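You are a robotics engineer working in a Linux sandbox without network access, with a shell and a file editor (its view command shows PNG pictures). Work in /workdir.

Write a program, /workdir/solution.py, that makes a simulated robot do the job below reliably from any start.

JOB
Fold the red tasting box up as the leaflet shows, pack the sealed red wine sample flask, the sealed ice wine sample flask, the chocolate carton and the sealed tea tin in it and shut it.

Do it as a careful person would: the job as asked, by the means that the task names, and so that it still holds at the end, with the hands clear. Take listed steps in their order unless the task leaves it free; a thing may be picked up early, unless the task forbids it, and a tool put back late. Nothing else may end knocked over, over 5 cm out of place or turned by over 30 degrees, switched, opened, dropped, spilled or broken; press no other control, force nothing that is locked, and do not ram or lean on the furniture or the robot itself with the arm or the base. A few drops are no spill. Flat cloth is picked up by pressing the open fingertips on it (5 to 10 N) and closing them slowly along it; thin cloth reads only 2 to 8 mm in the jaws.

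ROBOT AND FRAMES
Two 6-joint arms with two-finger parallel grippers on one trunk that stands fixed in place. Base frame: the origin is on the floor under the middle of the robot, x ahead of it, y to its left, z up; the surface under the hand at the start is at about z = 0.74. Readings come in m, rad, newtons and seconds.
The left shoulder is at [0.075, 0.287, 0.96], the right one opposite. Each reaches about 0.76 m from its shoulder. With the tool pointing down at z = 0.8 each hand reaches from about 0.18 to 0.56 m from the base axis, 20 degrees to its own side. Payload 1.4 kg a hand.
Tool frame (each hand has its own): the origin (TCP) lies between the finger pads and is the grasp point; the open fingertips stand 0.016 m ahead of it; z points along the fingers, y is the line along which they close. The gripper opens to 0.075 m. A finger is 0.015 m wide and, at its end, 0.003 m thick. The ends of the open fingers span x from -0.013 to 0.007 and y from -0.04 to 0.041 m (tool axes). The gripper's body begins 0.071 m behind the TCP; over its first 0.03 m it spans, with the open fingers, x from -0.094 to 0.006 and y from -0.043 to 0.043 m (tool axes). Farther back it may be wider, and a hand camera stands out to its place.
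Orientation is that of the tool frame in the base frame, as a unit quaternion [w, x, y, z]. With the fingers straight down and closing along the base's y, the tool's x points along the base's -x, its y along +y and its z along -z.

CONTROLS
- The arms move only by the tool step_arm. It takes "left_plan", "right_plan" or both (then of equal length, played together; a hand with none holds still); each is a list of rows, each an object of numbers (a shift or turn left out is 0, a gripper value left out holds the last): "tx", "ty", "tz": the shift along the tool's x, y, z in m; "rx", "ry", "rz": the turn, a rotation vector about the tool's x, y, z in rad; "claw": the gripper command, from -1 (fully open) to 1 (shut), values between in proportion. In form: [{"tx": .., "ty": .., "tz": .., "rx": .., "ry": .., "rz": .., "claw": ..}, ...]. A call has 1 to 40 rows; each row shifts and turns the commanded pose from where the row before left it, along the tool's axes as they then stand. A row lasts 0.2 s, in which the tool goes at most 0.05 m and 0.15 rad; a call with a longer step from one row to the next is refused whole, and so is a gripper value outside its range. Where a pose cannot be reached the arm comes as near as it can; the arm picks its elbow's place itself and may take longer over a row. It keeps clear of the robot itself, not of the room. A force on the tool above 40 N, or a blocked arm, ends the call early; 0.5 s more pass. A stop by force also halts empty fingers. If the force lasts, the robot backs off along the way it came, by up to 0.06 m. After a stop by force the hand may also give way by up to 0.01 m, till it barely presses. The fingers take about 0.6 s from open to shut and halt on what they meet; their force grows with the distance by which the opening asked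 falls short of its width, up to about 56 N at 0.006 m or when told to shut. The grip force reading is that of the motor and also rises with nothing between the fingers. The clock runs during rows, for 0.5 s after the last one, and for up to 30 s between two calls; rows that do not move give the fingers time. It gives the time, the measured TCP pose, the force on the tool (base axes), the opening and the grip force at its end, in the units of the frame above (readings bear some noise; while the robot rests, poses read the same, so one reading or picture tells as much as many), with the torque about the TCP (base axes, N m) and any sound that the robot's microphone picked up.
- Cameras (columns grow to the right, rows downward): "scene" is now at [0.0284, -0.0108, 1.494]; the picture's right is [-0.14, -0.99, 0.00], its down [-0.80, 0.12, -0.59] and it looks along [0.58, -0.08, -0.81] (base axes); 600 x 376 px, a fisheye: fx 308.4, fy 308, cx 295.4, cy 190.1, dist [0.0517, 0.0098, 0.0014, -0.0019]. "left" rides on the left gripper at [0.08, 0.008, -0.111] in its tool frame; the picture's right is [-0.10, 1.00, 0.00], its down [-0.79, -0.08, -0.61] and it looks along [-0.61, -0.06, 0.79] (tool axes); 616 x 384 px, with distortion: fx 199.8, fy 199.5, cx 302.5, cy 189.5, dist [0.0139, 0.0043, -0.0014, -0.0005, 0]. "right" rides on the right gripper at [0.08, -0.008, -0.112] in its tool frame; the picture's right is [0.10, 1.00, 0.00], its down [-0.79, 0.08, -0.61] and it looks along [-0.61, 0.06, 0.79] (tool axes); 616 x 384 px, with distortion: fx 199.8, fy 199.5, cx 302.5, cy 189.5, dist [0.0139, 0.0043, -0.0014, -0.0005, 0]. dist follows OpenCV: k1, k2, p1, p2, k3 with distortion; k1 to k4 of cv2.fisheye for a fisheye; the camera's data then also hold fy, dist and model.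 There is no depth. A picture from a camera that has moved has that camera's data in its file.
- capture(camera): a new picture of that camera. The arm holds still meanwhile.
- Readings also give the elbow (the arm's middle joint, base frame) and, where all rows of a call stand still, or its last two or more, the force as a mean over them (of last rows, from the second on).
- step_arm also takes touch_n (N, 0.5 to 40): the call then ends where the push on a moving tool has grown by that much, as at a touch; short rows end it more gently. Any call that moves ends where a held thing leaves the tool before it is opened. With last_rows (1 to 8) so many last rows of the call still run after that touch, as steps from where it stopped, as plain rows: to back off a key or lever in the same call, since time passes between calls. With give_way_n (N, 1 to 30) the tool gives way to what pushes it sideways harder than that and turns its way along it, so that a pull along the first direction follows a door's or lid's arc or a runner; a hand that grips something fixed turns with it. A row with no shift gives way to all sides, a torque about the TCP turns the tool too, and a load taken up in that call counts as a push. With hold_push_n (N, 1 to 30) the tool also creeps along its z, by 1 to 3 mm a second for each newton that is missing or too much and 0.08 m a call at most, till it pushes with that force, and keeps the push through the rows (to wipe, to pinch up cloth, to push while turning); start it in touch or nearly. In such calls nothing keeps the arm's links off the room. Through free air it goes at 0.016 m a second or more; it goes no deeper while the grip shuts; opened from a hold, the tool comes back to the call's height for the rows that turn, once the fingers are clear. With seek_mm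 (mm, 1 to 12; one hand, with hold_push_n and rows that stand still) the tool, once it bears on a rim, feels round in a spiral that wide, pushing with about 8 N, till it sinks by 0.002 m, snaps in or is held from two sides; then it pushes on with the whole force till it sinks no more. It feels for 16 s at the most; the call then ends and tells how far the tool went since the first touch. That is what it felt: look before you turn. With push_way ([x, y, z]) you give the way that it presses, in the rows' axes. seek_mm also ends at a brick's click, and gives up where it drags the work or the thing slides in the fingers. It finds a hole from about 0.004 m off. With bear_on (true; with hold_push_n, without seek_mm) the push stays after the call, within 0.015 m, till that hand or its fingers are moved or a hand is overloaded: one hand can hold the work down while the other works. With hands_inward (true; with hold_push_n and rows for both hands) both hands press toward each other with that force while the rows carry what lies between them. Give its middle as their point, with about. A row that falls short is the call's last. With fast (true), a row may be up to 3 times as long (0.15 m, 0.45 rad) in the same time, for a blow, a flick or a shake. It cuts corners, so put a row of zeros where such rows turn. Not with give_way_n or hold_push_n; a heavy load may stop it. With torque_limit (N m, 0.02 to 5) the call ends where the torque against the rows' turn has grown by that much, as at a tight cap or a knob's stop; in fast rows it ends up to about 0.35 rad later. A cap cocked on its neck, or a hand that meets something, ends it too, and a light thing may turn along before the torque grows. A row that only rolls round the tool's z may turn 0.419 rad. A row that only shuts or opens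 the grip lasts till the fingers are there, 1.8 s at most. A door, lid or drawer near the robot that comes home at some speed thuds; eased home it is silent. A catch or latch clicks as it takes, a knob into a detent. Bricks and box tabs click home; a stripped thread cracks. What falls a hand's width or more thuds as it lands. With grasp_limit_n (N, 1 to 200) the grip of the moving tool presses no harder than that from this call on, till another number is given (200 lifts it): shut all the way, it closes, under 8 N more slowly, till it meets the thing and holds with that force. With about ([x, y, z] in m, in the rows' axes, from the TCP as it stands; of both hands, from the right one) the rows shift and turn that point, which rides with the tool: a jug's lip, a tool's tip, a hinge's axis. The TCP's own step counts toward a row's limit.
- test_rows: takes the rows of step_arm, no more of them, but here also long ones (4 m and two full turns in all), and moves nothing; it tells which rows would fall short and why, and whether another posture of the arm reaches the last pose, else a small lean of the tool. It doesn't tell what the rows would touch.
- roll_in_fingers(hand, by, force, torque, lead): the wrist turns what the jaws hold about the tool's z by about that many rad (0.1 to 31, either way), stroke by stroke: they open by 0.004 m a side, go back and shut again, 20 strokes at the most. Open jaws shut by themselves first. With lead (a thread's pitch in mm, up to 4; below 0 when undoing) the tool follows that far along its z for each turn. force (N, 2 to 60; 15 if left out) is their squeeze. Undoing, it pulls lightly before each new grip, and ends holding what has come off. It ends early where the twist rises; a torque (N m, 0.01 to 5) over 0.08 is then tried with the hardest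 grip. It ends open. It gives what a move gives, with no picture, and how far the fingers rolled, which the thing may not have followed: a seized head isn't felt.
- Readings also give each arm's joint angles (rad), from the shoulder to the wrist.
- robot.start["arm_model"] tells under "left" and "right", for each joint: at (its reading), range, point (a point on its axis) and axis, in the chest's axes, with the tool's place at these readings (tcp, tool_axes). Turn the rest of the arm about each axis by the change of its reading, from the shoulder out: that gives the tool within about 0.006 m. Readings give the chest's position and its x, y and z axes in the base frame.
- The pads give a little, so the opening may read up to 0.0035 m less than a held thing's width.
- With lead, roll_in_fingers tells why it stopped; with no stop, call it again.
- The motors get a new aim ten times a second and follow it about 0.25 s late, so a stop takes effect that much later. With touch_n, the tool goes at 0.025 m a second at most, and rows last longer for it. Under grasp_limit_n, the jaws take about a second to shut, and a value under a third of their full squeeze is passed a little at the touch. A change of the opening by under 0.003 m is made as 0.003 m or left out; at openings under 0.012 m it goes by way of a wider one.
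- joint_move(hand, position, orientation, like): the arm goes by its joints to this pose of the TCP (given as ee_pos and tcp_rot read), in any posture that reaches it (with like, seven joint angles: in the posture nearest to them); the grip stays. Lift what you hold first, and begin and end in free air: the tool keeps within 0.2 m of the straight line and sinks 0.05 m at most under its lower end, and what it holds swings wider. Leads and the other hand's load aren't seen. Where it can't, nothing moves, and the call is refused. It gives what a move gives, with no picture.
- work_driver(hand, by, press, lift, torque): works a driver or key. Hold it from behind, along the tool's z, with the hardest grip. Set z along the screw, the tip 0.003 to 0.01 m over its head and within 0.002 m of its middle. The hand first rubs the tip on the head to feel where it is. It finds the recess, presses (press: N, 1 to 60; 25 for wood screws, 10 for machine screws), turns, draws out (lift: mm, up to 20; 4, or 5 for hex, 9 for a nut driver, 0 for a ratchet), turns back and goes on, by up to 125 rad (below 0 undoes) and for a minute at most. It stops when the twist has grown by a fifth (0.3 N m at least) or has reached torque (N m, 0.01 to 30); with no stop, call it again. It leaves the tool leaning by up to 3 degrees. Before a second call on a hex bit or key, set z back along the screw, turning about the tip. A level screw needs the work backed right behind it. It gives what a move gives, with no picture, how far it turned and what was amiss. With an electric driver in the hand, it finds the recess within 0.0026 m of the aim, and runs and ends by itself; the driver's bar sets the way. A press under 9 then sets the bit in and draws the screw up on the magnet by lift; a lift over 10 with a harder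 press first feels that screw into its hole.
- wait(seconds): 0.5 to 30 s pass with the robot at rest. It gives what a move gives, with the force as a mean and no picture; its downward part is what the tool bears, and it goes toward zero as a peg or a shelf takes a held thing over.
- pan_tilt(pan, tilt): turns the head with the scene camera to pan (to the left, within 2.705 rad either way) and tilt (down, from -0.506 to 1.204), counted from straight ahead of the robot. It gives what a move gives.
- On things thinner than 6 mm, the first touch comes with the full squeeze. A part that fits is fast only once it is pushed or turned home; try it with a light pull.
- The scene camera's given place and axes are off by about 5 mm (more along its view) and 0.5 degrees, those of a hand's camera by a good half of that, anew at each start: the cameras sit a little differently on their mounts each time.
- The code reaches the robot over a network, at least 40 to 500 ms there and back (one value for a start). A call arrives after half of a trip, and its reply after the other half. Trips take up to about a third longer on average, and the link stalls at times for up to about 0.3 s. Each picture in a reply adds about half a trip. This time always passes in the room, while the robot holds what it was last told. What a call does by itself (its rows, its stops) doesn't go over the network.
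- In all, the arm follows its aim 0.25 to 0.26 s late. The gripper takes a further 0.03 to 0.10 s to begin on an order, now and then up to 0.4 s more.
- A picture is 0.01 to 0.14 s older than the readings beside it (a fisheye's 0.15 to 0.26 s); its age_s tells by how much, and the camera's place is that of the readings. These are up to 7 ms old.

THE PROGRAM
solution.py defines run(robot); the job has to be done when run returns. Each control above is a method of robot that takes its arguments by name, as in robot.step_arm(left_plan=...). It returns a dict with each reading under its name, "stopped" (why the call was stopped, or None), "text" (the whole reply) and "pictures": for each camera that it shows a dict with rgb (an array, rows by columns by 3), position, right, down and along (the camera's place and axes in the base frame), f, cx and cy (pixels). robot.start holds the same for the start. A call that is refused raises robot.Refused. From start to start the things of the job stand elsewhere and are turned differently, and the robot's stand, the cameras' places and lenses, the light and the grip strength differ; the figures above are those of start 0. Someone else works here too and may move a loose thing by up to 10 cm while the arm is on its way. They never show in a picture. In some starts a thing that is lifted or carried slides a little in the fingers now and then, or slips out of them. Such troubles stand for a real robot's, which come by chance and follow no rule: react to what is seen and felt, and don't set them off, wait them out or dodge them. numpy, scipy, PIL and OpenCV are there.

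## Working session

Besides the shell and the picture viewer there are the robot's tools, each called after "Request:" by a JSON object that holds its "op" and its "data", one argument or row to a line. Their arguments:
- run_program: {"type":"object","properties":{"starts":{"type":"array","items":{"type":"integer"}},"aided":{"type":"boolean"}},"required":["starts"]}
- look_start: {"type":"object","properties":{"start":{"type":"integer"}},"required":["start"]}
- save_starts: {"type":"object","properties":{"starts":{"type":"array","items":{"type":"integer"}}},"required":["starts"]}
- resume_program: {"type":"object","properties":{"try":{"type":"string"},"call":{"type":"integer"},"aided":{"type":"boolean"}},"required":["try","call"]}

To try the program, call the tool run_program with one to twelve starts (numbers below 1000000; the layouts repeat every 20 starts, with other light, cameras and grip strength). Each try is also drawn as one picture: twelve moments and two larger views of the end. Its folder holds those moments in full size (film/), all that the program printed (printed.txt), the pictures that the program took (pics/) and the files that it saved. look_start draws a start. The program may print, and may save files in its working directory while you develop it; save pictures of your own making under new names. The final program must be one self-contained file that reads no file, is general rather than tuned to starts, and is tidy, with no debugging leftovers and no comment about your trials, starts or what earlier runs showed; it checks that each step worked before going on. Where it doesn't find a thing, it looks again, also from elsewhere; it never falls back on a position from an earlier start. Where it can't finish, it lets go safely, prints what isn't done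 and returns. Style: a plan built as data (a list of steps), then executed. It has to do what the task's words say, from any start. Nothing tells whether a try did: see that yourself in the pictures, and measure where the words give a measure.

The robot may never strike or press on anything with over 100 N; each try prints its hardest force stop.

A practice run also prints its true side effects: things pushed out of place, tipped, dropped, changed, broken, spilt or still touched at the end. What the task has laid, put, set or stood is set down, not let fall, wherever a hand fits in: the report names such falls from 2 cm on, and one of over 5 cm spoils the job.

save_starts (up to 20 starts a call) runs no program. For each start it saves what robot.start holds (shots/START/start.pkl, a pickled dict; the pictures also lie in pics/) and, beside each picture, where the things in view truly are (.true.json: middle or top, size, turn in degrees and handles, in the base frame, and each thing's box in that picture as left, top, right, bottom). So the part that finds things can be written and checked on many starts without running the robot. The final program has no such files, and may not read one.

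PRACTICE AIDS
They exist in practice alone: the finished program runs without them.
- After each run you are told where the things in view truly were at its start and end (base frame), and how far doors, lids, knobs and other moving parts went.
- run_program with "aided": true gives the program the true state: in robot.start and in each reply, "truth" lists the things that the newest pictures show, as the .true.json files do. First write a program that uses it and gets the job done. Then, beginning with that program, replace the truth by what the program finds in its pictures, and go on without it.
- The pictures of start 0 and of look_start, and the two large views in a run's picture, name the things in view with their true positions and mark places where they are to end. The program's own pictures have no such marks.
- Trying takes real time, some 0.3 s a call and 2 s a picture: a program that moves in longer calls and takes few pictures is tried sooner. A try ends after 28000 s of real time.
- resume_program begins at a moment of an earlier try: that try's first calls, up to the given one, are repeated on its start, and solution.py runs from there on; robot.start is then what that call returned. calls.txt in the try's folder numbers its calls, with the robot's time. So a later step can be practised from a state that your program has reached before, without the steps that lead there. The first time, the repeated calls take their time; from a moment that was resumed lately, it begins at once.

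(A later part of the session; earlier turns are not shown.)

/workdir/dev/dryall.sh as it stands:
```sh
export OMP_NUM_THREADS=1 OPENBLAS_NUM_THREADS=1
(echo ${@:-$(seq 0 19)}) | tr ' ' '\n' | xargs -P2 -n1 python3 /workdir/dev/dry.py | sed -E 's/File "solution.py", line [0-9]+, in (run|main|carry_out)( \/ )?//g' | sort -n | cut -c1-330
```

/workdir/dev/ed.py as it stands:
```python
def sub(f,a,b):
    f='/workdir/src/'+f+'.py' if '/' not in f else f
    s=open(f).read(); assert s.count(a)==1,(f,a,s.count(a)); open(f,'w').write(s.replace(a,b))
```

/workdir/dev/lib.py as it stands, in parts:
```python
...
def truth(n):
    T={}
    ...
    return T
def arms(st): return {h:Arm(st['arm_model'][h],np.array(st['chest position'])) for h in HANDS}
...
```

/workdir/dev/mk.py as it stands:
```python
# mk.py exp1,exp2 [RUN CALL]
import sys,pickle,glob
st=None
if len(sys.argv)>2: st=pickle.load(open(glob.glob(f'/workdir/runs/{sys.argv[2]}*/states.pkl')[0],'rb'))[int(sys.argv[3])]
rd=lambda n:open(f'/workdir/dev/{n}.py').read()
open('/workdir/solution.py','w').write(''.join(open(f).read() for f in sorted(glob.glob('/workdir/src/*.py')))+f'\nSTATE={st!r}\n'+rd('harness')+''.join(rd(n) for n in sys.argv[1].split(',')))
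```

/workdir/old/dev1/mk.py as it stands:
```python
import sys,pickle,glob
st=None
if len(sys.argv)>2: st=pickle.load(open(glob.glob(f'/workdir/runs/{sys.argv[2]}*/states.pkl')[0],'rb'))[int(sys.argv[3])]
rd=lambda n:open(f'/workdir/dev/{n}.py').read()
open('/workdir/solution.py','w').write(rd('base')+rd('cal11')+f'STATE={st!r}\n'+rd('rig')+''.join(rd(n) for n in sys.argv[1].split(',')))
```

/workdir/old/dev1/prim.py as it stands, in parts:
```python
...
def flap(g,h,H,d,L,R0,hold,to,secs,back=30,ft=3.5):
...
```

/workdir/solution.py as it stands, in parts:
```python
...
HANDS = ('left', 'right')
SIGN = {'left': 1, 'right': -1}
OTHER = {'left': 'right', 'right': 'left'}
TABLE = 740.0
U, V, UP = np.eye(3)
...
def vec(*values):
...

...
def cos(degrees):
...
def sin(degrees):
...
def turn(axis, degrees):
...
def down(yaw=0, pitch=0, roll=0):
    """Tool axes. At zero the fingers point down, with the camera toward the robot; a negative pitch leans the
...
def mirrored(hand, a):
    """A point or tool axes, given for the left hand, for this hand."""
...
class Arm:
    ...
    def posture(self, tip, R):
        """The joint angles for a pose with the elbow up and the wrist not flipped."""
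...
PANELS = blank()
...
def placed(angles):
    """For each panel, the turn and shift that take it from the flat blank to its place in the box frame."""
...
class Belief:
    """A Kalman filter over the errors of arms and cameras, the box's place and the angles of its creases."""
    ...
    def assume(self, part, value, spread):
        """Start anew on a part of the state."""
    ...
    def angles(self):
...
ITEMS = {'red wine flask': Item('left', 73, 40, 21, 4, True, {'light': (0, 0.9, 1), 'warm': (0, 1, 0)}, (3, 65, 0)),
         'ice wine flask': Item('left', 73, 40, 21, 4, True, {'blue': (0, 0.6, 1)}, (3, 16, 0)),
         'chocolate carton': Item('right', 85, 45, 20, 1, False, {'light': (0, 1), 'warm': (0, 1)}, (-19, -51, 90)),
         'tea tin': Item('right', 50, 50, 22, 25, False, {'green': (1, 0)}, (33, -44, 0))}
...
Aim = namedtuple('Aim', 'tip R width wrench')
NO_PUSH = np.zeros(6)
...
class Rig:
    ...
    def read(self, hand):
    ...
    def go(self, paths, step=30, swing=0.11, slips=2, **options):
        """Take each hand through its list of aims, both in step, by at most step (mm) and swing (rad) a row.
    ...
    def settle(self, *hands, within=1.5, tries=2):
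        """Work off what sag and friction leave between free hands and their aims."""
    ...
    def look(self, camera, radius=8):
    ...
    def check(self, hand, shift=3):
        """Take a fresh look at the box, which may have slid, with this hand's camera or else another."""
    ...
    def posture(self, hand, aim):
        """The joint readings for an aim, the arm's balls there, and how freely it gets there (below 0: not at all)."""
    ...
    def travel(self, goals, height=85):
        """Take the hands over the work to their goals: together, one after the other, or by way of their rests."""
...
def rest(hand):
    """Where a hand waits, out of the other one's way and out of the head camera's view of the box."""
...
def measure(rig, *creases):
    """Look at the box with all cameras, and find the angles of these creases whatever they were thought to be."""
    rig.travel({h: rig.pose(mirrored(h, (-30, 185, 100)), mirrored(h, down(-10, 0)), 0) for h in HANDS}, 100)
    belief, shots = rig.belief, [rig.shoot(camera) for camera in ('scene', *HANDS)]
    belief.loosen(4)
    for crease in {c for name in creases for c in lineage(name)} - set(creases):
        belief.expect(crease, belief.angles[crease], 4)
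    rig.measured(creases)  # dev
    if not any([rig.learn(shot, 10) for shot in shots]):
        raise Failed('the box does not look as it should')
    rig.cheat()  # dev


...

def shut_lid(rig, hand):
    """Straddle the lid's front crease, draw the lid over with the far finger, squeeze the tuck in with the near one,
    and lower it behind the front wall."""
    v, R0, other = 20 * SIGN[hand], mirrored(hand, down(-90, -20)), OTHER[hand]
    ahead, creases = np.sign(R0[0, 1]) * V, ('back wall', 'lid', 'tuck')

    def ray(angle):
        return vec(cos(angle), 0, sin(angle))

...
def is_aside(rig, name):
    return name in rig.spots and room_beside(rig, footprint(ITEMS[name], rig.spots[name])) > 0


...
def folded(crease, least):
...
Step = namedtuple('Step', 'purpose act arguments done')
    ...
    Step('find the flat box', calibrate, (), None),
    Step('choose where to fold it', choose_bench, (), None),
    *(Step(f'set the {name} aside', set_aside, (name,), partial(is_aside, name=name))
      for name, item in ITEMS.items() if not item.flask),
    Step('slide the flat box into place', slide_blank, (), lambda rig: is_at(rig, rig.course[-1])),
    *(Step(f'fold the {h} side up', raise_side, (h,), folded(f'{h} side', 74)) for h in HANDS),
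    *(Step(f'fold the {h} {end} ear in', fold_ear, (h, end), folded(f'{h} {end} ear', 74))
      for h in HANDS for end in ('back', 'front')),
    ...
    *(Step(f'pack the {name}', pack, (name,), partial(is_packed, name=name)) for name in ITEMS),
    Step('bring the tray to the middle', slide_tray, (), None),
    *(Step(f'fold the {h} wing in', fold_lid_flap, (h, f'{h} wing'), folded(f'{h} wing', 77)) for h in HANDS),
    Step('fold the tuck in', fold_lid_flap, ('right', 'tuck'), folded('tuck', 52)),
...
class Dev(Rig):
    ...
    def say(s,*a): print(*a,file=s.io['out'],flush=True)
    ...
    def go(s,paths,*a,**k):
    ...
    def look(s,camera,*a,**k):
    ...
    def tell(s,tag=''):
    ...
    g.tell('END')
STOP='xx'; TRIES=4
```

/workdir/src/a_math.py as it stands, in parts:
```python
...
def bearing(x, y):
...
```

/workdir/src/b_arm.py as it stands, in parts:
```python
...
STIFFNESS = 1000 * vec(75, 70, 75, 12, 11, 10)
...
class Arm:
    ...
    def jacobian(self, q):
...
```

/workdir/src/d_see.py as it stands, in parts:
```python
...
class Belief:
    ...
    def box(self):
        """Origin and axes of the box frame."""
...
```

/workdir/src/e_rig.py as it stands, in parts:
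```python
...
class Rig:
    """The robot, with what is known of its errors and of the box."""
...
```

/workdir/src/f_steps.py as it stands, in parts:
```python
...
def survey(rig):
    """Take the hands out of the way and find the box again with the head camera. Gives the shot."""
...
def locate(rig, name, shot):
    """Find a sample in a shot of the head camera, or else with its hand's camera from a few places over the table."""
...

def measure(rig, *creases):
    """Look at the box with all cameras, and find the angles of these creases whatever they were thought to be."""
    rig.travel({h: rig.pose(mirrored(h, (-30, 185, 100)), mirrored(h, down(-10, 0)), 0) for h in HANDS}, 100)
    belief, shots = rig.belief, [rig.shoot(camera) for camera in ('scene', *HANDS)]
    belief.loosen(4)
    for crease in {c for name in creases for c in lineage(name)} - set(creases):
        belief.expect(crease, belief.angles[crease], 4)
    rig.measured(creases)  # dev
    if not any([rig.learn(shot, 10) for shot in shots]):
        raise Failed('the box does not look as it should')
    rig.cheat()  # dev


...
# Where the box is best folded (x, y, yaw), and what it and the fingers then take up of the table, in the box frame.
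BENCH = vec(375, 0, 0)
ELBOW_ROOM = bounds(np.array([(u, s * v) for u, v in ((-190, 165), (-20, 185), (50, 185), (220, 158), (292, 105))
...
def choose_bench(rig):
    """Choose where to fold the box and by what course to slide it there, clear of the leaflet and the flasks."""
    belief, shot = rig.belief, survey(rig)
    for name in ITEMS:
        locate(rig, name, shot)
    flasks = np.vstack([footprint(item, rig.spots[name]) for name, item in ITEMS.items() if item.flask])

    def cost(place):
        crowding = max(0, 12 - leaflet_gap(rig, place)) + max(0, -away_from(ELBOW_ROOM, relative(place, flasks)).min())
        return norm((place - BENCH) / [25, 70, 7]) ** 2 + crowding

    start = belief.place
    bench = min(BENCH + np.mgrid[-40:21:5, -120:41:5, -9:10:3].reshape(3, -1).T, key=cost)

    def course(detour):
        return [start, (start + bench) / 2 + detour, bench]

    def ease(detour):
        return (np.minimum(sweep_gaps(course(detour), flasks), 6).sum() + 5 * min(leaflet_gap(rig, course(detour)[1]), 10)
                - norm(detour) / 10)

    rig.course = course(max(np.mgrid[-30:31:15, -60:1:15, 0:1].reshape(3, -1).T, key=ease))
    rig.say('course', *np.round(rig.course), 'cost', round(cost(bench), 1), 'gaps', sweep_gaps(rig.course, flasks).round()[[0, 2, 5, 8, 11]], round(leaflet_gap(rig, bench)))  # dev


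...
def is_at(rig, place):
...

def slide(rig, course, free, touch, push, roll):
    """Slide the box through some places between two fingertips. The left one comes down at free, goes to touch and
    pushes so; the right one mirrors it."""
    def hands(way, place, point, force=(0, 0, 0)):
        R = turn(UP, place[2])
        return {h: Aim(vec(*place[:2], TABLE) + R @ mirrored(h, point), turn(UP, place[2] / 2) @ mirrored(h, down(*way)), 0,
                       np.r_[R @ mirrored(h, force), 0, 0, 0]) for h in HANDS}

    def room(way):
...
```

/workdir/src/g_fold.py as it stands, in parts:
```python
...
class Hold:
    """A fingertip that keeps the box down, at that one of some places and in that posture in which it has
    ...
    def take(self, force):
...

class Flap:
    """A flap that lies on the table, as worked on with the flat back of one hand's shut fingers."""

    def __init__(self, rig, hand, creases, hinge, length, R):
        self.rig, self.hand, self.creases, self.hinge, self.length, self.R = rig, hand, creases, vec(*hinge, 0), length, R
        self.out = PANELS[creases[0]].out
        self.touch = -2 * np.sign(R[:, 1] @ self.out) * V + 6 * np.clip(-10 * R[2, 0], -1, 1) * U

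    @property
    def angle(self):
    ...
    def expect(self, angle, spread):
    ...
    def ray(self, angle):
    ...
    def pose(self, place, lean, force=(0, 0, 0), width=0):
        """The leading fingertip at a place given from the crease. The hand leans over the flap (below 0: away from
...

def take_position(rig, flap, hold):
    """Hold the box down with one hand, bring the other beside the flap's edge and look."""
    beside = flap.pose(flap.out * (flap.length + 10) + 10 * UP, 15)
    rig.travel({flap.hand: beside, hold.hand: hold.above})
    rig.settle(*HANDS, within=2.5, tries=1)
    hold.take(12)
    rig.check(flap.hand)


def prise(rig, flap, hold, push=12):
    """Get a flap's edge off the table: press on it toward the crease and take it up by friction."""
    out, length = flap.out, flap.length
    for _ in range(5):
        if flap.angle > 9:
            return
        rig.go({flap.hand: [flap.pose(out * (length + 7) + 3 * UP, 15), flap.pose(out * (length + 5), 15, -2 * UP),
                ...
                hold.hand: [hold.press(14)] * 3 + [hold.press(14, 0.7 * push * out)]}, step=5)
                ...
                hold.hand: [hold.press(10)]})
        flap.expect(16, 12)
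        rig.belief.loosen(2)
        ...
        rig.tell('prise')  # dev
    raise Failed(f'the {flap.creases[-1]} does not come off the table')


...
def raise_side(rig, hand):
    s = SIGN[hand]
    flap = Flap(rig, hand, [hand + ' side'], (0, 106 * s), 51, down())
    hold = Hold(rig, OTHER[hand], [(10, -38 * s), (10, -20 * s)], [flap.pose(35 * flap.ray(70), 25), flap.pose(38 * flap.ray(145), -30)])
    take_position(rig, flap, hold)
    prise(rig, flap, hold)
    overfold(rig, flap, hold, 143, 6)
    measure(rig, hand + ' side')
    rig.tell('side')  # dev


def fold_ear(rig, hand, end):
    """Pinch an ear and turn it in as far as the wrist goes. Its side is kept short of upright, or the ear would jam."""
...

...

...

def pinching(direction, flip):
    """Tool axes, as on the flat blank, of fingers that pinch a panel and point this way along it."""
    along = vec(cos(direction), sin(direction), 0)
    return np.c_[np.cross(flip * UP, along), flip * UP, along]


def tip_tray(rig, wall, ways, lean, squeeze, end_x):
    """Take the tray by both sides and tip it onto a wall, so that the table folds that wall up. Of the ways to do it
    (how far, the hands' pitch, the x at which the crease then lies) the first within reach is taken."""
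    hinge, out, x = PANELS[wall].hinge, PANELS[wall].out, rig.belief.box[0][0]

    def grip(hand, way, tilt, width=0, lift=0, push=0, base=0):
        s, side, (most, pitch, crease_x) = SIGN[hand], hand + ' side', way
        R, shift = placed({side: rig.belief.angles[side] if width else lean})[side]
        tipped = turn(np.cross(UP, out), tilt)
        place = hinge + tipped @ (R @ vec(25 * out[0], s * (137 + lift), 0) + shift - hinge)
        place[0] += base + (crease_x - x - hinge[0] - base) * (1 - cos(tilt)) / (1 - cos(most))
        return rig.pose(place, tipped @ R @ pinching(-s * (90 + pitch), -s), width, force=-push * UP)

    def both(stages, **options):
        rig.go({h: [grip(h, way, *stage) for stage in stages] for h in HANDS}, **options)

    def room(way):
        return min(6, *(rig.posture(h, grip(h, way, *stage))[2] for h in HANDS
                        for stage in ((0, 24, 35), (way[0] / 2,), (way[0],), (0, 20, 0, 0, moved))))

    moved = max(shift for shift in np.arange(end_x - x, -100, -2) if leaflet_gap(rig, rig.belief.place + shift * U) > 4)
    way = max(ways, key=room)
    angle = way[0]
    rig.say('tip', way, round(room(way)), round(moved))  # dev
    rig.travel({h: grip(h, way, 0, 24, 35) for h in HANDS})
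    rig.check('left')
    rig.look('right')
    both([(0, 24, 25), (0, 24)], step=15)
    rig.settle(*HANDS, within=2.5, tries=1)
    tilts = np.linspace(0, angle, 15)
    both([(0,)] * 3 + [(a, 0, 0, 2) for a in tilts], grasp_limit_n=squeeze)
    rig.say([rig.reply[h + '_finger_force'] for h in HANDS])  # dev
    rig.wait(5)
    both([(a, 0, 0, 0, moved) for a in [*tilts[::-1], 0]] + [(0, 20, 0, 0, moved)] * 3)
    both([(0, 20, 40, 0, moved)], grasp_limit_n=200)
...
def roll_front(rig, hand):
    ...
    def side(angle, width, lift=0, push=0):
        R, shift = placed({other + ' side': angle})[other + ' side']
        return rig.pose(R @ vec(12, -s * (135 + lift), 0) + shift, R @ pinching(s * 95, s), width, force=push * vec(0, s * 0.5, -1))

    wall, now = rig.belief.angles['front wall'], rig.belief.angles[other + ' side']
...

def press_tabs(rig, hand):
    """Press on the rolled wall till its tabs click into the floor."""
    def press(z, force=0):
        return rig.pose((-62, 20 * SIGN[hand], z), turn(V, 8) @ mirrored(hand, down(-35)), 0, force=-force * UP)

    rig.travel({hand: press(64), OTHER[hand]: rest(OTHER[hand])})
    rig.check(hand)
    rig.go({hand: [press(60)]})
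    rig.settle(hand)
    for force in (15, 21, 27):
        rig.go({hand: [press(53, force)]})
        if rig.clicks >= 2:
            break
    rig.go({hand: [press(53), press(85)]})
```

```bash
cd /workdir; for s in 13 15 0; do echo --$s; sed -n '/slide the flat/,$p' runs/038_start$s/out.txt | cut -c1-130 | head -22; done
```

```text
--13
== #30 slide the flat box into place 
slide (-20, -30, 0) -6
#30 MISHAP the right hand cannot reach [ 136. -146.   24.]
#31 let_go l 150,496,190 e 0,1,0 F 0,1,0 w14 |  B441,-67,741,33,0
#32 let_go r -324,-223,189 e 0,0,0 F -2,0,0 w14 |  B441,-67,741,33,0
== #34 slide the flat box into place 1
slide (-20, -30, 0) -6
#34 MISHAP the right hand cannot reach [ 136. -146.   24.]
#35 let_go l 150,495,189 e 0,0,0 F 0,0,0 w28 |  B441,-67,741,33,0
#36 let_go r -325,-223,189 e 0,0,0 F 0,-1,0 w28 |  B441,-67,741,33,0
== #38 slide the flat box into place 2
slide (-20, -30, 0) -6
#38 MISHAP the right hand cannot reach [ 136. -146.   24.]
#39 let_go l 150,494,189 e 0,0,0 F 0,0,0 w42 |  B441,-67,741,33,0
#40 let_go r -325,-223,189 e 0,0,0 F 0,0,0 w42 |  B441,-67,741,33,0
== #42 slide the flat box into place 3
slide (-20, -30, 0) -6
#42 MISHAP the right hand cannot reach [ 136. -146.   24.]
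#43 let_go l 149,494,189 e 0,0,0 F 0,0,1 w56 |  B441,-67,741,33,0
#44 let_go r -326,-223,189 e 0,0,0 F -1,0,1 w56 |  B441,-67,741,33,0
#46 File "solution.py", line 1707, in run / File "solution.py", line 1714, in main / File "solution.py", line 1642, in carry_out <
--15
== #50 slide the flat box into place 
slide (-20, -30, 0) 8
#54 both l 120,119,6 e -6,-6,6 F -3,1,3 w0 r 127,-135,3 e 1,-10,3 F 1,-3,5 w0 |  B420,34,741,30,0
#55 slide l 111,-2,7 e -10,-18,7 F -2,1,1 w0 r 68,-194,2 e 12,31,2 F -3,2,3 w0 |  B410,10,741,19,0
#56 slide l 104,14,7 e -10,-23,7 F 3,-2,2 w0 r 3,-172,4 e 13,9,4 F 6,1,1 w0 |  B399,20,741,16,0
#57 slide l 105,16,7 e -9,-20,7 F 1,-2,2 w0 r 1,-170,3 e 12,11,3 F 2,-2,3 w0 |  B398,21,741,16,0
#58 slide l 104,17,6 e -9,-19,6 F 2,-2,5 w0 r 0,-168,3 e 11,12,3 F 4,-2,4 w0 |  B397,22,741,15,0
#59 both l 133,145,74 e -3,-1,-6 F -2,0,-1 w0 r 133,-147,73 e -3,-1,-7 F -2,0,-2 w0 |  B398,29,741,15,0
#60 look left FAILED
#61 look right FAILED
#63 [slid] t=92 est  B398,27,14 | true  B398,29,741,15,0
== #63 slide the flat box into place 1
slide (0, -20, 0) 25
#68 both l 124,115,3 e -1,-10,3 F -1,2,3 w0 r 127,-133,2 e 2,-8,2 F 4,-2,5 w0 |  B398,28,741,15,0
#69 slide l 119,58,5 e -4,-10,5 F -5,4,6 w0 r 73,-152,2 e 13,22,2 F 4,3,2 w0 |  B377,11,741,2,0
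#70 slide l 119,54,5 e -4,-14,5 F 0,2,2 w0 r 68,-156,2 e 7,18,2 F -1,1,2 w0 |  B376,9,741,1,0
#71 both l 133,146,71 e -3,0,-9 F -3,1,-2 w0 r 130,-146,71 e -6,0,-9 F 0,0,0 w0 |  B376,27,741,-2,0
#73 [slid] t=108 est  B377,24,-2 | true  B376,27,741,-2,0
== #73 slide the flat box into place 2
slide (0, -10, 0) 25
#78 both l 130,137,2 e 4,12,2 F 2,4,5 w0 r 125,-114,1 e 0,11,1 F 0,-1,4 w0 |  B377,36,741,-3,0
#79 slide l 121,95,4 e 1,-8,4 F 3,2,2 w0 r 128,-127,1 e -2,19,1 F 1,1,2 w0 |  B375,22,741,-1,0
--0
== #68 slide the flat box into place 
slide (0, -10, 0) 25
#73 both l 125,117,4 e 0,-8,4 F 0,0,1 w0 r 130,-134,1 e 5,-9,1 F 3,-4,5 w0 |  B297,-35,741,13,0
#74 slide l 148,90,5 e -12,1,5 F -4,2,6 w0 r 131,-145,1 e 0,14,1 F -1,0,2 w0 |  B308,-39,741,9,0
#75 slide l 184,42,5 e -8,-9,5 F -6,2,3 w0 r 134,-175,1 e 0,17,1 F -5,-1,4 w0 |  B328,-51,741,3,0
#76 slide l 187,39,6 e -5,-12,6 F -4,3,3 w0 r 136,-178,1 e 2,14,1 F -4,-1,3 w0 |  B330,-51,741,3,0
#77 both l 132,146,73 e -4,0,-7 F 2,-1,-1 w0 r 132,-144,73 e -4,2,-7 F -2,0,0 w0 |  B336,-35,741,2,0
#79 [slid] t=107 est  B336,-37,2 | true  B336,-35,741,2,0
== #79 slide the flat box into place 1
slide (0, -10, 0) 25
#84 both l 127,130,3 e 2,5,3 F 1,4,4 w0 r 128,-128,1 e 2,-3,1 F 2,-4,4 w0 |  B336,-35,741,2,0
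#85 slide l 135,87,5 e -4,-5,5 F -2,4,4 w0 r 129,-143,1 e -2,15,1 F 1,0,1 w0 |  B338,-48,741,1,0
#86 slide l 139,78,5 e 1,-14,5 F 3,0,3 w0 r 130,-145,1 e -1,13,1 F 2,1,1 w0 |  B339,-50,741,0,0
#87 both l 133,147,72 e -3,1,-8 F -3,0,0 w0 r 133,-145,74 e -3,1,-6 F 0,-1,-2 w0 |  B341,-34,741,-1,0
#89 [slid] t=119 est  B341,-37,-2 | true  B341,-34,741,-1,0
== #89 slide the flat box into place 2
slide (0, -10, 0) 25
#94 both l 127,125,3 e 1,0,3 F 0,2,2 w0 r 123,-117,1 e -2,8,1 F 0,-1,1 w0 |  B339,-31,741,-1,0
#95 slide l 127,90,6 e -1,-10,6 F 1,-1,0 w0 r 130,-135,1 e -6,15,1 F 0,1,1 w0 |  B341,-47,741,-1,0
#96 slide l 130,83,5 e 2,-17,5 F -2,3,3 w0 r 132,-135,2 e -3,15,2 F -5,-1,2 w0 |  B342,-48,741,-1,0
#97 both l 133,148,72 e -3,2,-8 F 0,0,-1 w0 r 133,-144,74 e -3,2,-6 F 1,1,-1 w0 |  B339,-25,741,-5,0
#99 [slid] t=131 est  B339,-30,-5 | true  B339,-25,741,-5,0
```

```bash
cd /workdir; cat > dev/sum.sh <<'EOF'
# sum.sh RUN [pattern]: brief log
for d in /workdir/runs/$1*/; do echo "--${d##*runs/}"; grep -E "${2:-== .* [0-9]$|MISHAP|CHEAT|OFF|FAILED|File|!!|END|items}" $d/out.txt | sed -E 's/File "solution.py", line [0-9]+, in (run|main|carry_out)( \/ )?//g' | cut -c1-${3:-170}; done
EOF
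sh dev/sum.sh 038_start4; sed -n '/fold the front wall up/,$p' runs/038_start4/out.txt | sed -E 's/ (LBE|RBE)=[0-9]+//g' | cut -c1-190 | head -40
```

```text
--038_start4/
== #46 slide the flat box into place 1
== #58 slide the flat box into place 2
== #119 fold the left front ear in 1
== #153 fold the right front ear in 1
#183 !! [('stopped in row 5 (left hand)', 'the held thing left the tool; the commanded pose is now the measured one')]
== #197 press the tabs home 1
== #204 press the tabs home 2
== #211 press the tabs home 3
#219  <run_path>.Failed: 4 tries did not do it
== #164 fold the front wall up 
tip (72, 15, 400) 6 17
#168 both l -22,111,33 e 3,1,1 F -2,1,1 w24 r -24,-112,31 e 1,-1,0 F 0,-1,1 w24 | LFE=86 LS=82 RFE=86 RS=81 B370,-8,741,-1,0
#170 both l 22,109,48 e 2,1,0 F 0,1,3 w1 r 20,-104,51 e 1,4,3 F -2,0,8 w1 | FW=72 LFE=88 LS=87 RFE=87 RS=84 B423,-5,803,-1,72
[52.3, 51.9]
#172 both l -11,109,27 e -3,-1,-5 F -2,1,0 w20 r -12,-112,26 e -4,-1,-6 F 1,1,1 w20 | FW=38 LFE=85 LS=83 RFE=85 RS=83 B385,-8,741,-1,0
#173 both l -11,114,65 e -3,-1,-6 F -1,0,-2 w20 r -12,-117,65 e -4,0,-6 F 0,0,-1 w20 | FW=38 LFE=85 LS=83 RFE=85 RS=83 B385,-8,741,-1,0
#177 [front wall] t=341 est FW=38 LFE=87 LS=83 RFE=86 RS=81 B379,-5,-1 | true FW=38 LFE=85 LS=83 RFE=85 RS=83 B385,-8,741,-1,0
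== #177 roll the inner wall over the ears 
#179 roll_front r 10,-98,28 e -2,7,-1 F 0,-2,6 w1 | FW=38 LFE=85 LS=82 RFE=88 RS=90 B384,-2,741,-1,0
#181 roll_front l -58,15,28 e -5,0,-1 F 2,0,3 w32 | FW=89 IW=46 LFE=90 LS=90 RFE=90 RS=90 WT=100 B385,-1,741,-1,0
#182 roll_front l -56,23,2 e -3,8,-2 F -4,2,13 w26 | FW=89 IW=63 LFE=90 LS=90 RFE=90 RS=90 WT=100 B384,-1,741,-1,0
#183 !! [('stopped in row 5 (left hand)', 'the held thing left the tool; the commanded pose is now the measured one')]
#184 go l -61,17,5 e -2,2,-3 F 2,0,1 w15 r 13,-101,28 e -1,9,-2 F 1,-1,7 w1 | FW=89 IW=100 LFE=90 LS=89 RFE=90 RS=90 WT=75 B385,-1,741,-1,0
#184 roll_front l -61,17,5 e -2,2,-3 F 2,0,1 w15 | FW=89 IW=100 LFE=90 LS=89 RFE=90 RS=90 WT=75 B385,-1,741,-1,0
#185 roll_front l -64,19,7 e -1,4,-1 F 0,-1,-2 w6 | FW=90 IW=106 LFE=90 LS=89 RFE=90 RS=91 WT=75 B381,2,744,0,2
#187 roll_front l -68,17,70 e -5,2,-5 F 0,-1,-1 w26 r 9,-105,63 e -3,1,-7 F 0,0,0 w20 | FW=90 IW=104 LFE=90 LS=89 RFE=90 RS=91 WT=74 B379,1,741,0,0
#189 [rolled] t=365 est FW=90 IW=90 LFE=90 LS=90 RFE=90 RS=90 WT=90 B372,3,0 | true FW=90 IW=104 LFE=90 LS=89 RFE=90 RS=91 WT=74 B379,1,741,0,0
== #189 press the tabs home 
#192 press_tabs l -66,18,61 e -4,-2,1 F -2,2,1 w0 | FW=90 IW=104 LFE=90 LS=89 RFE=90 RS=91 WT=74 B379,1,741,0,0
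#194 press_tabs l -62,21,52 e 0,1,-1 F 0,-1,17 w0 | FW=90 IW=104 LFE=90 LS=89 RFE=90 RS=91 WT=74 B379,1,741,0,0
#195 press_tabs l -62,21,51 e 0,1,-2 F 0,-1,21 w0 | FW=90 IW=104 LFE=90 LS=89 RFE=90 RS=91 WT=74 B379,1,741,0,0
#196 press_tabs l -64,22,49 e -2,2,-4 F 0,-1,28 w0 | FW=90 IW=103 LFE=90 LS=89 RFE=90 RS=91 WT=75 B378,1,741,0,0
#197 press_tabs l -65,23,79 e -3,3,-6 F -2,1,-1 w0 | FW=90 IW=104 LFE=90 LS=89 RFE=90 RS=91 WT=74 B378,1,741,0,0
== #197 press the tabs home 1
#200 press_tabs l -62,20,60 e 0,0,0 F 1,0,0 w0 | FW=90 IW=104 LFE=90 LS=89 RFE=90 RS=91 WT=74 B378,1,741,0,0
#201 press_tabs l -61,20,52 e 1,0,-1 F 3,-2,18 w0 | FW=90 IW=103 LFE=90 LS=89 RFE=90 RS=91 WT=74 B378,1,741,0,0
#202 press_tabs l -61,21,51 e 1,1,-2 F 1,-2,25 w0 | FW=90 IW=103 LFE=90 LS=89 RFE=90 RS=91 WT=74 B378,1,741,0,0
#203 press_tabs l -62,22,49 e 0,2,-4 F 0,-1,28 w0 | FW=90 IW=103 LFE=90 LS=89 RFE=90 RS=91 WT=75 B378,1,741,0,0
#204 press_tabs l -63,21,78 e -1,1,-7 F 0,0,-1 w0 | FW=90 IW=104 LFE=90 LS=89 RFE=90 RS=91 WT=74 B378,2,741,0,0
== #204 press the tabs home 2
#207 press_tabs l -62,20,59 e 0,0,-1 F 0,-1,0 w0 | FW=90 IW=104 LFE=90 LS=89 RFE=90 RS=91 WT=74 B378,2,741,0,0
#208 press_tabs l -60,21,52 e 2,1,-1 F 1,-2,17 w0 | FW=90 IW=103 LFE=90 LS=89 RFE=90 RS=91 WT=74 B378,2,741,0,0
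#209 press_tabs l -62,23,50 e 0,3,-3 F 2,-3,24 w0 | FW=90 IW=103 LFE=90 LS=89 RFE=90 RS=91 WT=75 B378,2,741,0,0
#210 press_tabs l -62,23,49 e 0,3,-4 F 2,-2,30 w0 | FW=90 IW=102 LFE=90 LS=89 RFE=90 RS=91 WT=75 B378,2,741,0,0
#211 press_tabs l -64,24,78 e -2,4,-7 F 0,0,-1 w0 | FW=90 IW=103 LFE=90 LS=89 RFE=90 RS=91 WT=74 B378,2,741,0,0
== #211 press the tabs home 3
#214 press_tabs l -61,21,59 e 1,1,-1 F 0,-1,0 w0 | FW=90 IW=103 LFE=90 LS=89 RFE=90 RS=91 WT=74 B378,2,741,0,0
#216 press_tabs l -62,21,52 e 0,1,-1 F 1,-1,18 w0 | FW=90 IW=103 LFE=90 LS=89 RFE=90 RS=90 WT=74 B378,2,741,0,0
#217 press_tabs l -62,22,51 e 0,2,-2 F 1,-3,23 w0 | FW=90 IW=102 LFE=90 LS=89 RFE=90 RS=90 WT=75 B378,2,741,0,0
```

```bash
cd /workdir; python3 - <<'EOF'
exec(open('dev/ed.py').read())
s=open('src/f_steps.py').read()
s=s[:s.index('def slide(rig')]
open('src/f_steps.py','w').write(s)
sub('g_fold','''def pinching(direction, flip):
    """Tool axes, as on the flat blank, of fingers that pinch a panel and point this way along it."""
    along = vec(cos(direction), sin(direction), 0)
    return np.c_[np.cross(flip * UP, along), flip * UP, along]


''','')
sub('g_fold','''def fold_ear(rig''','''def pinching(direction, flip):
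    """Tool axes, as on the flat blank, of fingers that pinch a panel and point this way along it."""
    along = vec(cos(direction), sin(direction), 0)
    return np.c_[np.cross(flip * UP, along), flip * UP, along]


def on_side(hand, angle, u, height, pitch):
    """The place and tool axes of a hand that pinches the side next to it, which stands at this angle."""
    s = SIGN[hand]
    R, shift = placed({hand + ' side': angle})[hand + ' side']
    return R @ vec(u, s * (106 + height), 0) + shift, R @ pinching(-s * (90 + pitch), -s)


def slide(rig, course, hand='right'):
    """Take the box by an upright side and slide it through some places."""
    def grip(pitch, place, width=0, height=31, lift=0):
        point, R = on_side(hand, rig.belief.angles[hand + ' side'], 0, height, pitch)
        return Aim(vec(*place[:2], TABLE + lift) + turn(UP, place[2]) @ point, turn(UP, place[2]) @ R, width, NO_PUSH)

    def room(pitch):
        return min(20, *(rig.posture(hand, grip(pitch, place, 24, 66))[2] for place in (rig.belief.place, *course)))

    pitch = max((0, -10, 10, -20, -30), key=room)
    rig.travel({hand: grip(pitch, rig.belief.place, 24, 66), OTHER[hand]: rest(OTHER[hand])})
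    rig.check(hand)
    start, end = rig.belief.place, course[-1]
    rig.go({hand: [grip(pitch, start, 24, 56), grip(pitch, start, 24)]}, step=15)
    rig.settle(hand, within=2.5, tries=1)
    rig.go({hand: [grip(pitch, start)] * 3 + [grip(pitch, place, lift=2) for place in course]}, step=12, swing=0.07)
    rig.settle(hand, within=3)
    rig.go({hand: [grip(pitch, end, 20)] * 3 + [grip(pitch, end, 20, 85)]})
    rig.belief.assume(Belief.PLACE, end, 1)
    rig.check(hand, 6)
    rig.tell('slid')  # dev


def slide_to_bench(rig):
    course, rig.course = rig.course[1:], rig.course[-1:] * 2
    slide(rig, course)


def fold_ear(rig''')
sub('g_fold','''        s, side, (most, pitch, crease_x) = SIGN[hand], hand + ' side', way
        R, shift = placed({side: rig.belief.angles[side] if width else lean})[side]
        tipped = turn(np.cross(UP, out), tilt)
        place = hinge + tipped @ (R @ vec(25 * out[0], s * (137 + lift), 0) + shift - hinge)
''','''        most, pitch, crease_x = way
        place, R = on_side(hand, rig.belief.angles[hand + ' side'] if width else lean, 25 * out[0], 31 + lift, pitch)
        tipped = turn(np.cross(UP, out), tilt)
        place = hinge + tipped @ (place - hinge)
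''')
sub('g_fold',"tipped @ R @ pinching(-s * (90 + pitch), -s), width","tipped @ R, width")
sub('g_fold','''        R, shift = placed({other + ' side': angle})[other + ' side']
        return rig.pose(R @ vec(12, -s * (135 + lift), 0) + shift, R @ pinching(s * 95, s), width, force=push * vec(0, s * 0.5, -1))
''','''        return rig.pose(*on_side(other, angle, 12, 29 + lift, 5), width, force=push * vec(0, s * 0.5, -1))
''')
s=open('src/g_fold.py').read()
s=s[:s.index('def press_tabs')]+'''def press_tabs(rig, hand):
    """Pinch the rolled wall lightly, which brings its tabs over their slots, and press it down till they click."""
    other, s = OTHER[hand], SIGN[hand]

    def pinch(z, width):
        return rig.pose((-63, 66 * s, z), mirrored(hand, down(-90, -15)), width)

    def press(z, force=0):
        return rig.pose((-62, -62 * s, z), turn(V, 8) @ mirrored(other, down(-10, 0, -8)), 0, force=-force * UP)

    rig.travel({hand: pinch(68, 30), other: press(66)})
    rig.check(other)
    rig.look(hand)
    rig.go({hand: [pinch(58, 30), pinch(12, 30)], other: [press(60)]}, step=15)
    rig.settle(*HANDS)
    rig.go({hand: [pinch(12, 0)] * 2}, grasp_limit_n=8)
    rig.go({other: [press(53, 20)]})
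    rig.go({hand: [pinch(12, 24)] * 2}, grasp_limit_n=200)
    for force in (24, 28):
        if rig.clicks < 2:
            rig.go({other: [press(53, force)]})
    rig.go({other: [press(53), press(85)], hand: [pinch(12, 24), pinch(80, 24)]})


'''
open('src/g_fold.py','w').write(s)
sub('h_lid','''def shut_lid(rig''','''def spread_sides(rig):
    """Push both sides out as far as the ears let them go, to make room for the wings."""
    def at(hand, v, z, push=0):
        return rig.pose(mirrored(hand, (-20, v, z)), mirrored(hand, down(20, 0, 3)), 0, force=push * SIGN[hand] * V)

    rig.travel({h: at(h, 91, 64) for h in HANDS})
    rig.check('left')
    stages = [(91, 40), (103, 40), (103, 40, 3), (103, 40, 3), (103, 40, 3), (103, 40), (91, 40), (91, 80)]
    rig.go({h: [at(h, *stage) for stage in stages] for h in HANDS}, step=10)


def shut_lid(rig''')
sub('f_steps','''    belief, shot = rig.belief, survey(rig)
    for name in ITEMS:
        locate(rig, name, shot)
    flasks =''','''    flasks =''')
sub('f_steps',"start = belief.place","start = rig.belief.place")
sub('f_steps','''def measure(rig''','''def locate_all(rig):
    shot = survey(rig)
    for name in ITEMS:
        locate(rig, name, shot)


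def measure(rig''')
sub('z_run','''    Step('choose where to fold it', choose_bench, (), None),
''','''    Step('find the samples', locate_all, (), None),
    Step('choose where to fold the box', choose_bench, (), None),
''')
sub('z_run','''    Step('slide the flat box into place', slide_blank, (), lambda rig: is_at(rig, rig.course[-1])),
    *(Step(f'fold the {h} side up', raise_side, (h,), folded(f'{h} side', 74)) for h in HANDS),
''','''    Step('fold the right side up', raise_side, ('right',), folded('right side', 72)),
    Step('slide the box into place', slide_to_bench, (), lambda rig: is_at(rig, rig.course[-1])),
    Step('find the samples again', locate_all, (), None),
    *(Step(f'take the {name} out of the way', set_aside, (name,), partial(is_aside, name=name)) for name in ITEMS),
    Step('fold the left side up', raise_side, ('left',), folded('left side', 72)),
''')
sub('z_run',"slide_tray, (), None),\n    *(","slide, ([MIDDLE],), partial(is_at, place=MIDDLE)),\n    *(")
sub('z_run',"slide_tray, (), None)","spread_sides, (), None)")
sub('f_steps',"BENCH = vec(375, 0, 0)","BENCH, MIDDLE = vec(375, 0, 0), vec(340, 0, 0)")
sub('i_pack',"rig.spots[name])) > 0","rig.spots[name])) > -8 * ITEMS[name].flask")
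EOF
python3 dev/mk.py e9; sed -i "s/^STOP='xx'/STOP='fold the left side'/" solution.py; sh dev/dryall.sh | sed -E 's/course.*gaps//'; python3 dev/mk.py e9; sh dev/dryall.sh 4 0
```

```text
0  [15. 32. 57. 66. 79.] 12 sim s 81
1  [18. 19. 20. 20. 30.] 131 sim s 45
2  [76. 71. 52. 49. 19.] 92 sim s 46
3  [ 6. 10. 16. 19. 25.] 102 sim s 59
4  [ 2. 25. 22. 28. 34.] 106 sim s 46
5 gaps [ -8.  21.  65.  95. 137.] 124 ; #33 MISHAP the right hand cannot reach the right side ; #37 MISHAP the right hand cannot reach the right side ; #41 MISHAP the right hand cannot reach the right side ; #45 MISHAP the right hand cannot reach the right side ; #49  Failed: 4 tries did not do it sim s 63
6 47. 39. 29.] 92 ; #26 MISHAP the right hand cannot reach [   0. -165.    9.] ; #33 MISHAP the right hand cannot reach [   0. -162.    3.] ; #40 MISHAP the right hand cannot reach [   0. -162.    3.] ; #47 MISHAP the right hand cannot reach [   0. -162.    3.] ; #51  Failed: 4 tries did not do it sim s 89
7  [49. 56. 73. 82. 91.] 92 sim s 59
8  [84. 85. 86. 89. 95.] 92 sim s 60
9  [-2. 15. 31. 30. 28.] 44 sim s 45
10  [21. 28. 39. 37. 28.] 92 sim s 46
11  [33. 44. 59. 69. 84.] 92 sim s 77
12  [45. 41. 35. 34. 33.] 92 sim s 44
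13 28. 33. 28.] 96 ; #11 MISHAP the right hand cannot reach [   0. -162.    2.] ; #18 MISHAP the right hand cannot reach [   0. -162.    2.] ; #25 MISHAP the right hand cannot reach [   0. -162.    2.] ; #32 MISHAP the right hand cannot reach [   0. -162.    2.] ; #36  Failed: 4 tries did not do it sim s 77
14  [ -1.   6.  53.  80. 117.] 138 sim s 78
15  [-22.  -4.  29.  32.  33.] 125 sim s 61
16  [30. 29. 27. 26. 24.] 92 sim s 44
17  [ 39.  54.  74.  87. 108.] 15 sim s 63
18  [31. 39. 45. 41. 32.] 86 sim s 45
19  [17. 31. 23. 31. 24.] 92 sim s 46
0 course [298. -33.  14.] [322. -46.   7.] [345. -60.   0.] cost 2.2 gaps [15. 32. 57. 66. 79.] 12 sim s 546
4 course [413.  11. -36.] [394. -10. -18.] [375.   0.   0.] cost 0.0 gaps [ 2. 25. 22. 28. 34.] 106 sim s 499
```

```bash
cd /workdir; cat > dev/t8.py <<'EOF'
exec(open('/workdir/dev/lib.py').read())
class F: start=start(8)
g=Rig(F)
def lean(a): 
    z=g.belief.box[1].T@a.R[:,2]; return round(-bearing(-z[2],z[1]))
for n in (8,0,2,4,5,6,10,13,14,15,17):
  t=truth(n)['red tasting box']; g.belief.x[60:63]=1000*t['centre'][0],1000*t['centre'][1],t['yaw']+90; o=[]
  for u,p in ((0,0),(-40,0),(40,0),(0,-15),(0,12),(-40,-15),(40,12)):
    f=Flap(g,'right',['right side'],(u,-106),51,down(0,p)); r=[]
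    for pl,l in ((f.out*58+2*UP,15),(51*f.ray(58),24),(f.out*50,-10),(38*f.ray(143),-30)):
        try: a=f.pose(pl,l); r.append(f'{lean(a)}')
        except OutOfReach: r.append('x')
    try: a=f.pose(f.out*51,15,-12*f.out); q=g.posture('right',a)[0]; A=g.arms['right']; c=q+A.jacobian(q)[2].T@a.wrench/STIFFNESS; r.append(f"r{A.room(c):.2f}")
    except OutOfReach: pass
    o.append(f"{u},{p}:"+'/'.join(r))
  print(n,*o)
EOF
python3 dev/t8.py; grep -B3 -m1 MISHAP /tmp/dry/6/out.txt /tmp/dry/13/out.txt | cut -c1-160
```

```text
8 0,0:15/24/-10/-30/r0.76 -40,0:15/24/-10/-30/r0.86 40,0:15/24/-10/-30/r0.64 0,-15:15/24/-10/-30/r1.12 0,12:15/21/-10/-30/r0.47 -40,-15:15/24/-10/-30/r1.16 40,12:15/12/-10/-30/r0.30
0 0,0:15/24/-10/-30/r1.00 -40,0:15/24/-10/-30/r0.93 40,0:15/24/-10/-30/r0.90 0,-15:15/24/-10/-30/r0.84 0,12:15/24/-10/-30/r0.71 -40,-15:x/15/-13/x 40,12:15/24/-10/-30/r0.59
2 0,0:15/24/-10/-30/r0.81 -40,0:15/24/-10/-30/r0.91 40,0:15/24/-10/-30/r0.69 0,-15:15/24/-10/-30/r1.19 0,12:15/24/-10/-30/r0.51 -40,-15:15/24/-10/-30/r1.04 40,12:15/15/-10/-30/r0.34
4 0,0:15/24/-10/-30/r0.82 -40,0:15/24/-10/-30/r0.73 40,0:15/24/-10/-30/r0.85 0,-15:15/24/-10/-30/r0.73 0,12:15/24/-10/-30/r0.78 -40,-15:15/24/-1/-30/r0.61 40,12:15/24/-10/-30/r0.70
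5 0,0:9/x/-10/-30/r0.35 -40,0:15/12/-10/-30/r0.42 40,0:x/x/-16/-33 0,-15:15/21/-10/-30/r0.75 0,12:x/x/-22/-39 -40,-15:15/24/-10/-30/r0.88 40,12:x/x/x/x
6 0,0:21/24/17/-24/r0.84 -40,0:x/24/x/-18 40,0:15/24/-10/-30/r0.97 0,-15:x/18/x/3 0,12:15/24/-10/-30/r0.95 -40,-15:x/15/x/x 40,12:15/24/-10/-30/r0.88
10 0,0:15/24/-10/-30/r0.72 -40,0:15/24/-10/-30/r0.85 40,0:15/24/-10/-30/r0.56 0,-15:15/24/-10/-30/r1.17 0,12:15/24/-10/-27/r0.34 -40,-15:15/24/-10/-30/r1.06 40,12:x/x/x/x
13 0,0:15/24/-7/-27/r0.52 -40,0:15/24/-10/-30/r0.69 40,0:27/27/23/12/r0.30 0,-15:15/24/-10/-30/r1.02 0,12:x/x/x/x -40,-15:15/24/-10/-30/r1.13 40,12:x/x/x/x
14 0,0:15/15/-10/-30/r0.54 -40,0:15/15/-10/-30/r0.61 40,0:15/12/-10/-30/r0.45 0,-15:15/18/-10/-30/r0.71 0,12:15/x/-10/-30/r0.37 -40,-15:15/18/-10/-30/r0.69 40,12:12/x/-10/-30/r0.33
15 0,0:15/24/-10/-30/r0.37 -40,0:15/24/-10/-30/r0.60 40,0:x/x/x/x 0,-15:15/24/-10/-30/r0.96 0,12:x/x/x/x -40,-15:15/24/-10/-30/r1.09 40,12:x/x/x/x
17 0,0:15/24/-10/-30/r0.92 -40,0:x/24/x/-18 40,0:15/24/-10/-30/r0.83 0,-15:x/15/x/x 0,12:15/24/-10/-30/r0.68 -40,-15:x/15/x/x 40,12:15/24/-10/-30/r0.56
/tmp/dry/6/out.txt-#24 go r 0,-169,15 e 0,0,0 F 0,0,0 w0 l -3,52,-29 e -13,14,-31 F -1,0,0 w0 | 
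/tmp/dry/6/out.txt-#26 [prise] t=33 est RS=16 B326,2,-29 | true 
/tmp/dry/6/out.txt-#26 go r 0,-169,15 e 0,0,0 F 0,0,0 w0 l 10,38,2 e 0,0,0 F -1,0,0 w0 | 
/tmp/dry/6/out.txt:#26 MISHAP the right hand cannot reach [   0. -165.    9.]
--
/tmp/dry/13/out.txt-#9 go r 0,-169,15 e 0,0,0 F 0,0,0 w0 l 0,88,-47 e -10,50,-49 F 0,1,0 w0 | 
/tmp/dry/13/out.txt-#11 [prise] t=18 est RS=16 B441,-67,33 | true 
/tmp/dry/13/out.txt-#11 go r 0,-169,15 e 0,0,0 F 0,0,0 w0 l 10,38,2 e 0,0,0 F 0,1,0 w0 | 
/tmp/dry/13/out.txt:#11 MISHAP the right hand cannot reach [   0. -162.    2.]
```

```bash
cd /workdir; python3 - <<'EOF'
exec(open('dev/ed.py').read())
s=open('src/g_fold.py').read()
a=s.index('class Flap'); b=s.index('def take_position')
s=s[:a]+'''class Side:
    """A side that lies on the table, as worked on at this u and pitch with the flat back of its hand's shut fingers."""

    def __init__(self, rig, hand, u, pitch):
        self.rig, self.hand, self.name, self.length = rig, hand, hand + ' side', 51
        self.hinge, self.out, self.R = PANELS[self.name].hinge + u * U, PANELS[self.name].out, down(0, pitch)
        self.touch = vec(6 * (pitch < 0), -2 * SIGN[hand], 0)

    @property
    def angle(self):
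        return self.rig.belief.angles[self.name]

    def ray(self, angle):
        return self.out * cos(angle) + UP * sin(angle)

    def leaning(self, place, lean, force=(0, 0, 0)):
        """The leading fingertip at a place given from the crease, the hand leaning over the side (below 0: away)."""
        return self.rig.pose(self.hinge + place, turn(np.cross(self.out, UP), lean) @ self.R, 0, self.touch, force)

    def pose(self, place, lean, force=(0, 0, 0)):
        """The same, with as nearly this lean as the arm can take."""
        aims = [self.leaning(place, lean + change, force) for change in sorted(range(-15, 16, 3), key=abs)]
        return next((aim for aim in aims if self.rig.posture(self.hand, aim)[2] > 4), aims[0])

    def extremes(self):
        """The poses between which the work lies."""
        return [self.leaning(reach * self.ray(angle), lean) for reach, angle, lean in ((60, 0, -10), (51, 58, 22), (38, 145, -30))]

    def room(self):
        return min(25, *(self.rig.posture(self.hand, aim)[2] for aim in self.extremes()))


'''+s[b:]
a=s.index('def take_position'); b=s.index('def pinching')
mid=s[a:b]
mid=mid.replace("""    flap = Flap(rig, hand, [hand + ' side'], (0, 106 * s), 51, down())
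    hold = Hold(rig, OTHER[hand], [(10, -38 * s), (10, -20 * s)], [flap.pose(35 * flap.ray(70), 25), flap.pose(38 * flap.ray(145), -30)])
""","""    flap = max((Side(rig, hand, *way) for way in ((0, 0), (-25, 0), (25, 0), (40, 0), (-40, 0), (-30, -12))), key=Side.room)
    rig.say('side', flap.hinge, flap.touch, round(flap.room()))  # dev
    hold = Hold(rig, OTHER[hand], [(flap.hinge[0] + 5, -v * s) for v in (38, 20)], flap.extremes()[1:])
""").replace("flap.expect(","rig.belief.expect(flap.name, ").replace("flap.creases[-1]","flap.name").replace("measure(rig, hand + ' side')","measure(rig, flap.name)").replace('flap','side')
open('src/g_fold.py','w').write(s[:a]+mid+s[b:])
sub('f_steps',"""    rig.travel({h: rig.pose(mirrored(h, (-30, 185, 100)), mirrored(h, down(-10, 0)), 0) for h in HANDS}, 100)
""","""    origin = np.clip(rig.belief.box[0], (330, -100, TABLE), (420, 100, TABLE))
    rig.travel({h: Aim(origin + mirrored(h, (-30, 185, 100)), mirrored(h, down(-10)), 0, NO_PUSH) for h in HANDS}, 100)
""")
EOF
python3 dev/mk.py e9; sed -i "s/^STOP='xx'/STOP='fold the left back'/" solution.py; sh dev/dryall.sh 5 6 13 14 15 17| sed -E 's/course.*gaps//'; grep -h -E "^(side|hold) " /tmp/dry/{5,6,13,14,15,17}/out.txt | cut -c1-90;  python3 dev/mk.py e9
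```

```text
5  [ -8.  21.  65.  95. 137.] 124 sim s 109
6  [38. 43. 47. 39. 29.] 92 sim s 90
13  [ 4. 15. 28. 33. 28.] 96 sim s 76
14  [ -1.   6.  53.  80. 117.] 138 sim s 106
15  [-22.  -4.  29.  32.  33.] 125 sim s 90
17  [ 39.  54.  74.  87. 108.] 15 sim s 92
side [ -30. -106.    0.] [6. 2. 0.] 25
hold [-25.  38.   2.] [-0.97  0.23 -0.11] [ 0.   -0.42 -0.91] 51
side [  0. 106.   0.] [ 0. -2.  0.] 25
hold [  5. -20.   2.] [-0.77  0.5  -0.4 ] [ 0.54  0.17 -0.83] 47
side [  40. -106.    0.] [0. 2. 0.] 1
hold [45. 38.  2.] [-0.77 -0.5  -0.4 ] [ 0.54 -0.17 -0.83] 50
side [  0. 106.   0.] [ 0. -2.  0.] 25
hold [  5. -20.   2.] [-0.77  0.5  -0.4 ] [ 0.54  0.17 -0.83] 47
side [ -25. -106.    0.] [0. 2. 0.] 25
hold [-20.  38.   2.] [-0.88 -0.44 -0.17] [ 0.32 -0.29 -0.9 ] 50
side [  0. 106.   0.] [ 0. -2.  0.] 25
hold [  5. -20.   2.] [-0.77  0.5  -0.4 ] [ 0.54  0.17 -0.83] 49
side [ -25. -106.    0.] [0. 2. 0.] -3
hold [-20.  38.   2.] [-0.77 -0.5  -0.4 ] [ 0.54 -0.17 -0.83] 50
side [  0. 106.   0.] [ 0. -2.  0.] 25
hold [  5. -20.   2.] [-0.77  0.5  -0.4 ] [ 0.54  0.17 -0.83] 47
side [ -25. -106.    0.] [0. 2. 0.] 25
hold [-20.  38.   2.] [-0.    0.82 -0.57] [ 0.   -0.57 -0.82] 51
side [  0. 106.   0.] [ 0. -2.  0.] 25
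hold [  5. -20.   2.] [-0.77  0.5  -0.4 ] [ 0.54  0.17 -0.83] 47
side [   0. -106.    0.] [0. 2. 0.] 25
hold [ 5. 38.  2.] [ 0.54  0.55 -0.64] [-0.2  -0.65 -0.73] 34
side [  0. 106.   0.] [ 0. -2.  0.] 25
hold [  5. -20.   2.] [-0.77  0.5  -0.4 ] [ 0.54  0.17 -0.83] 46
```

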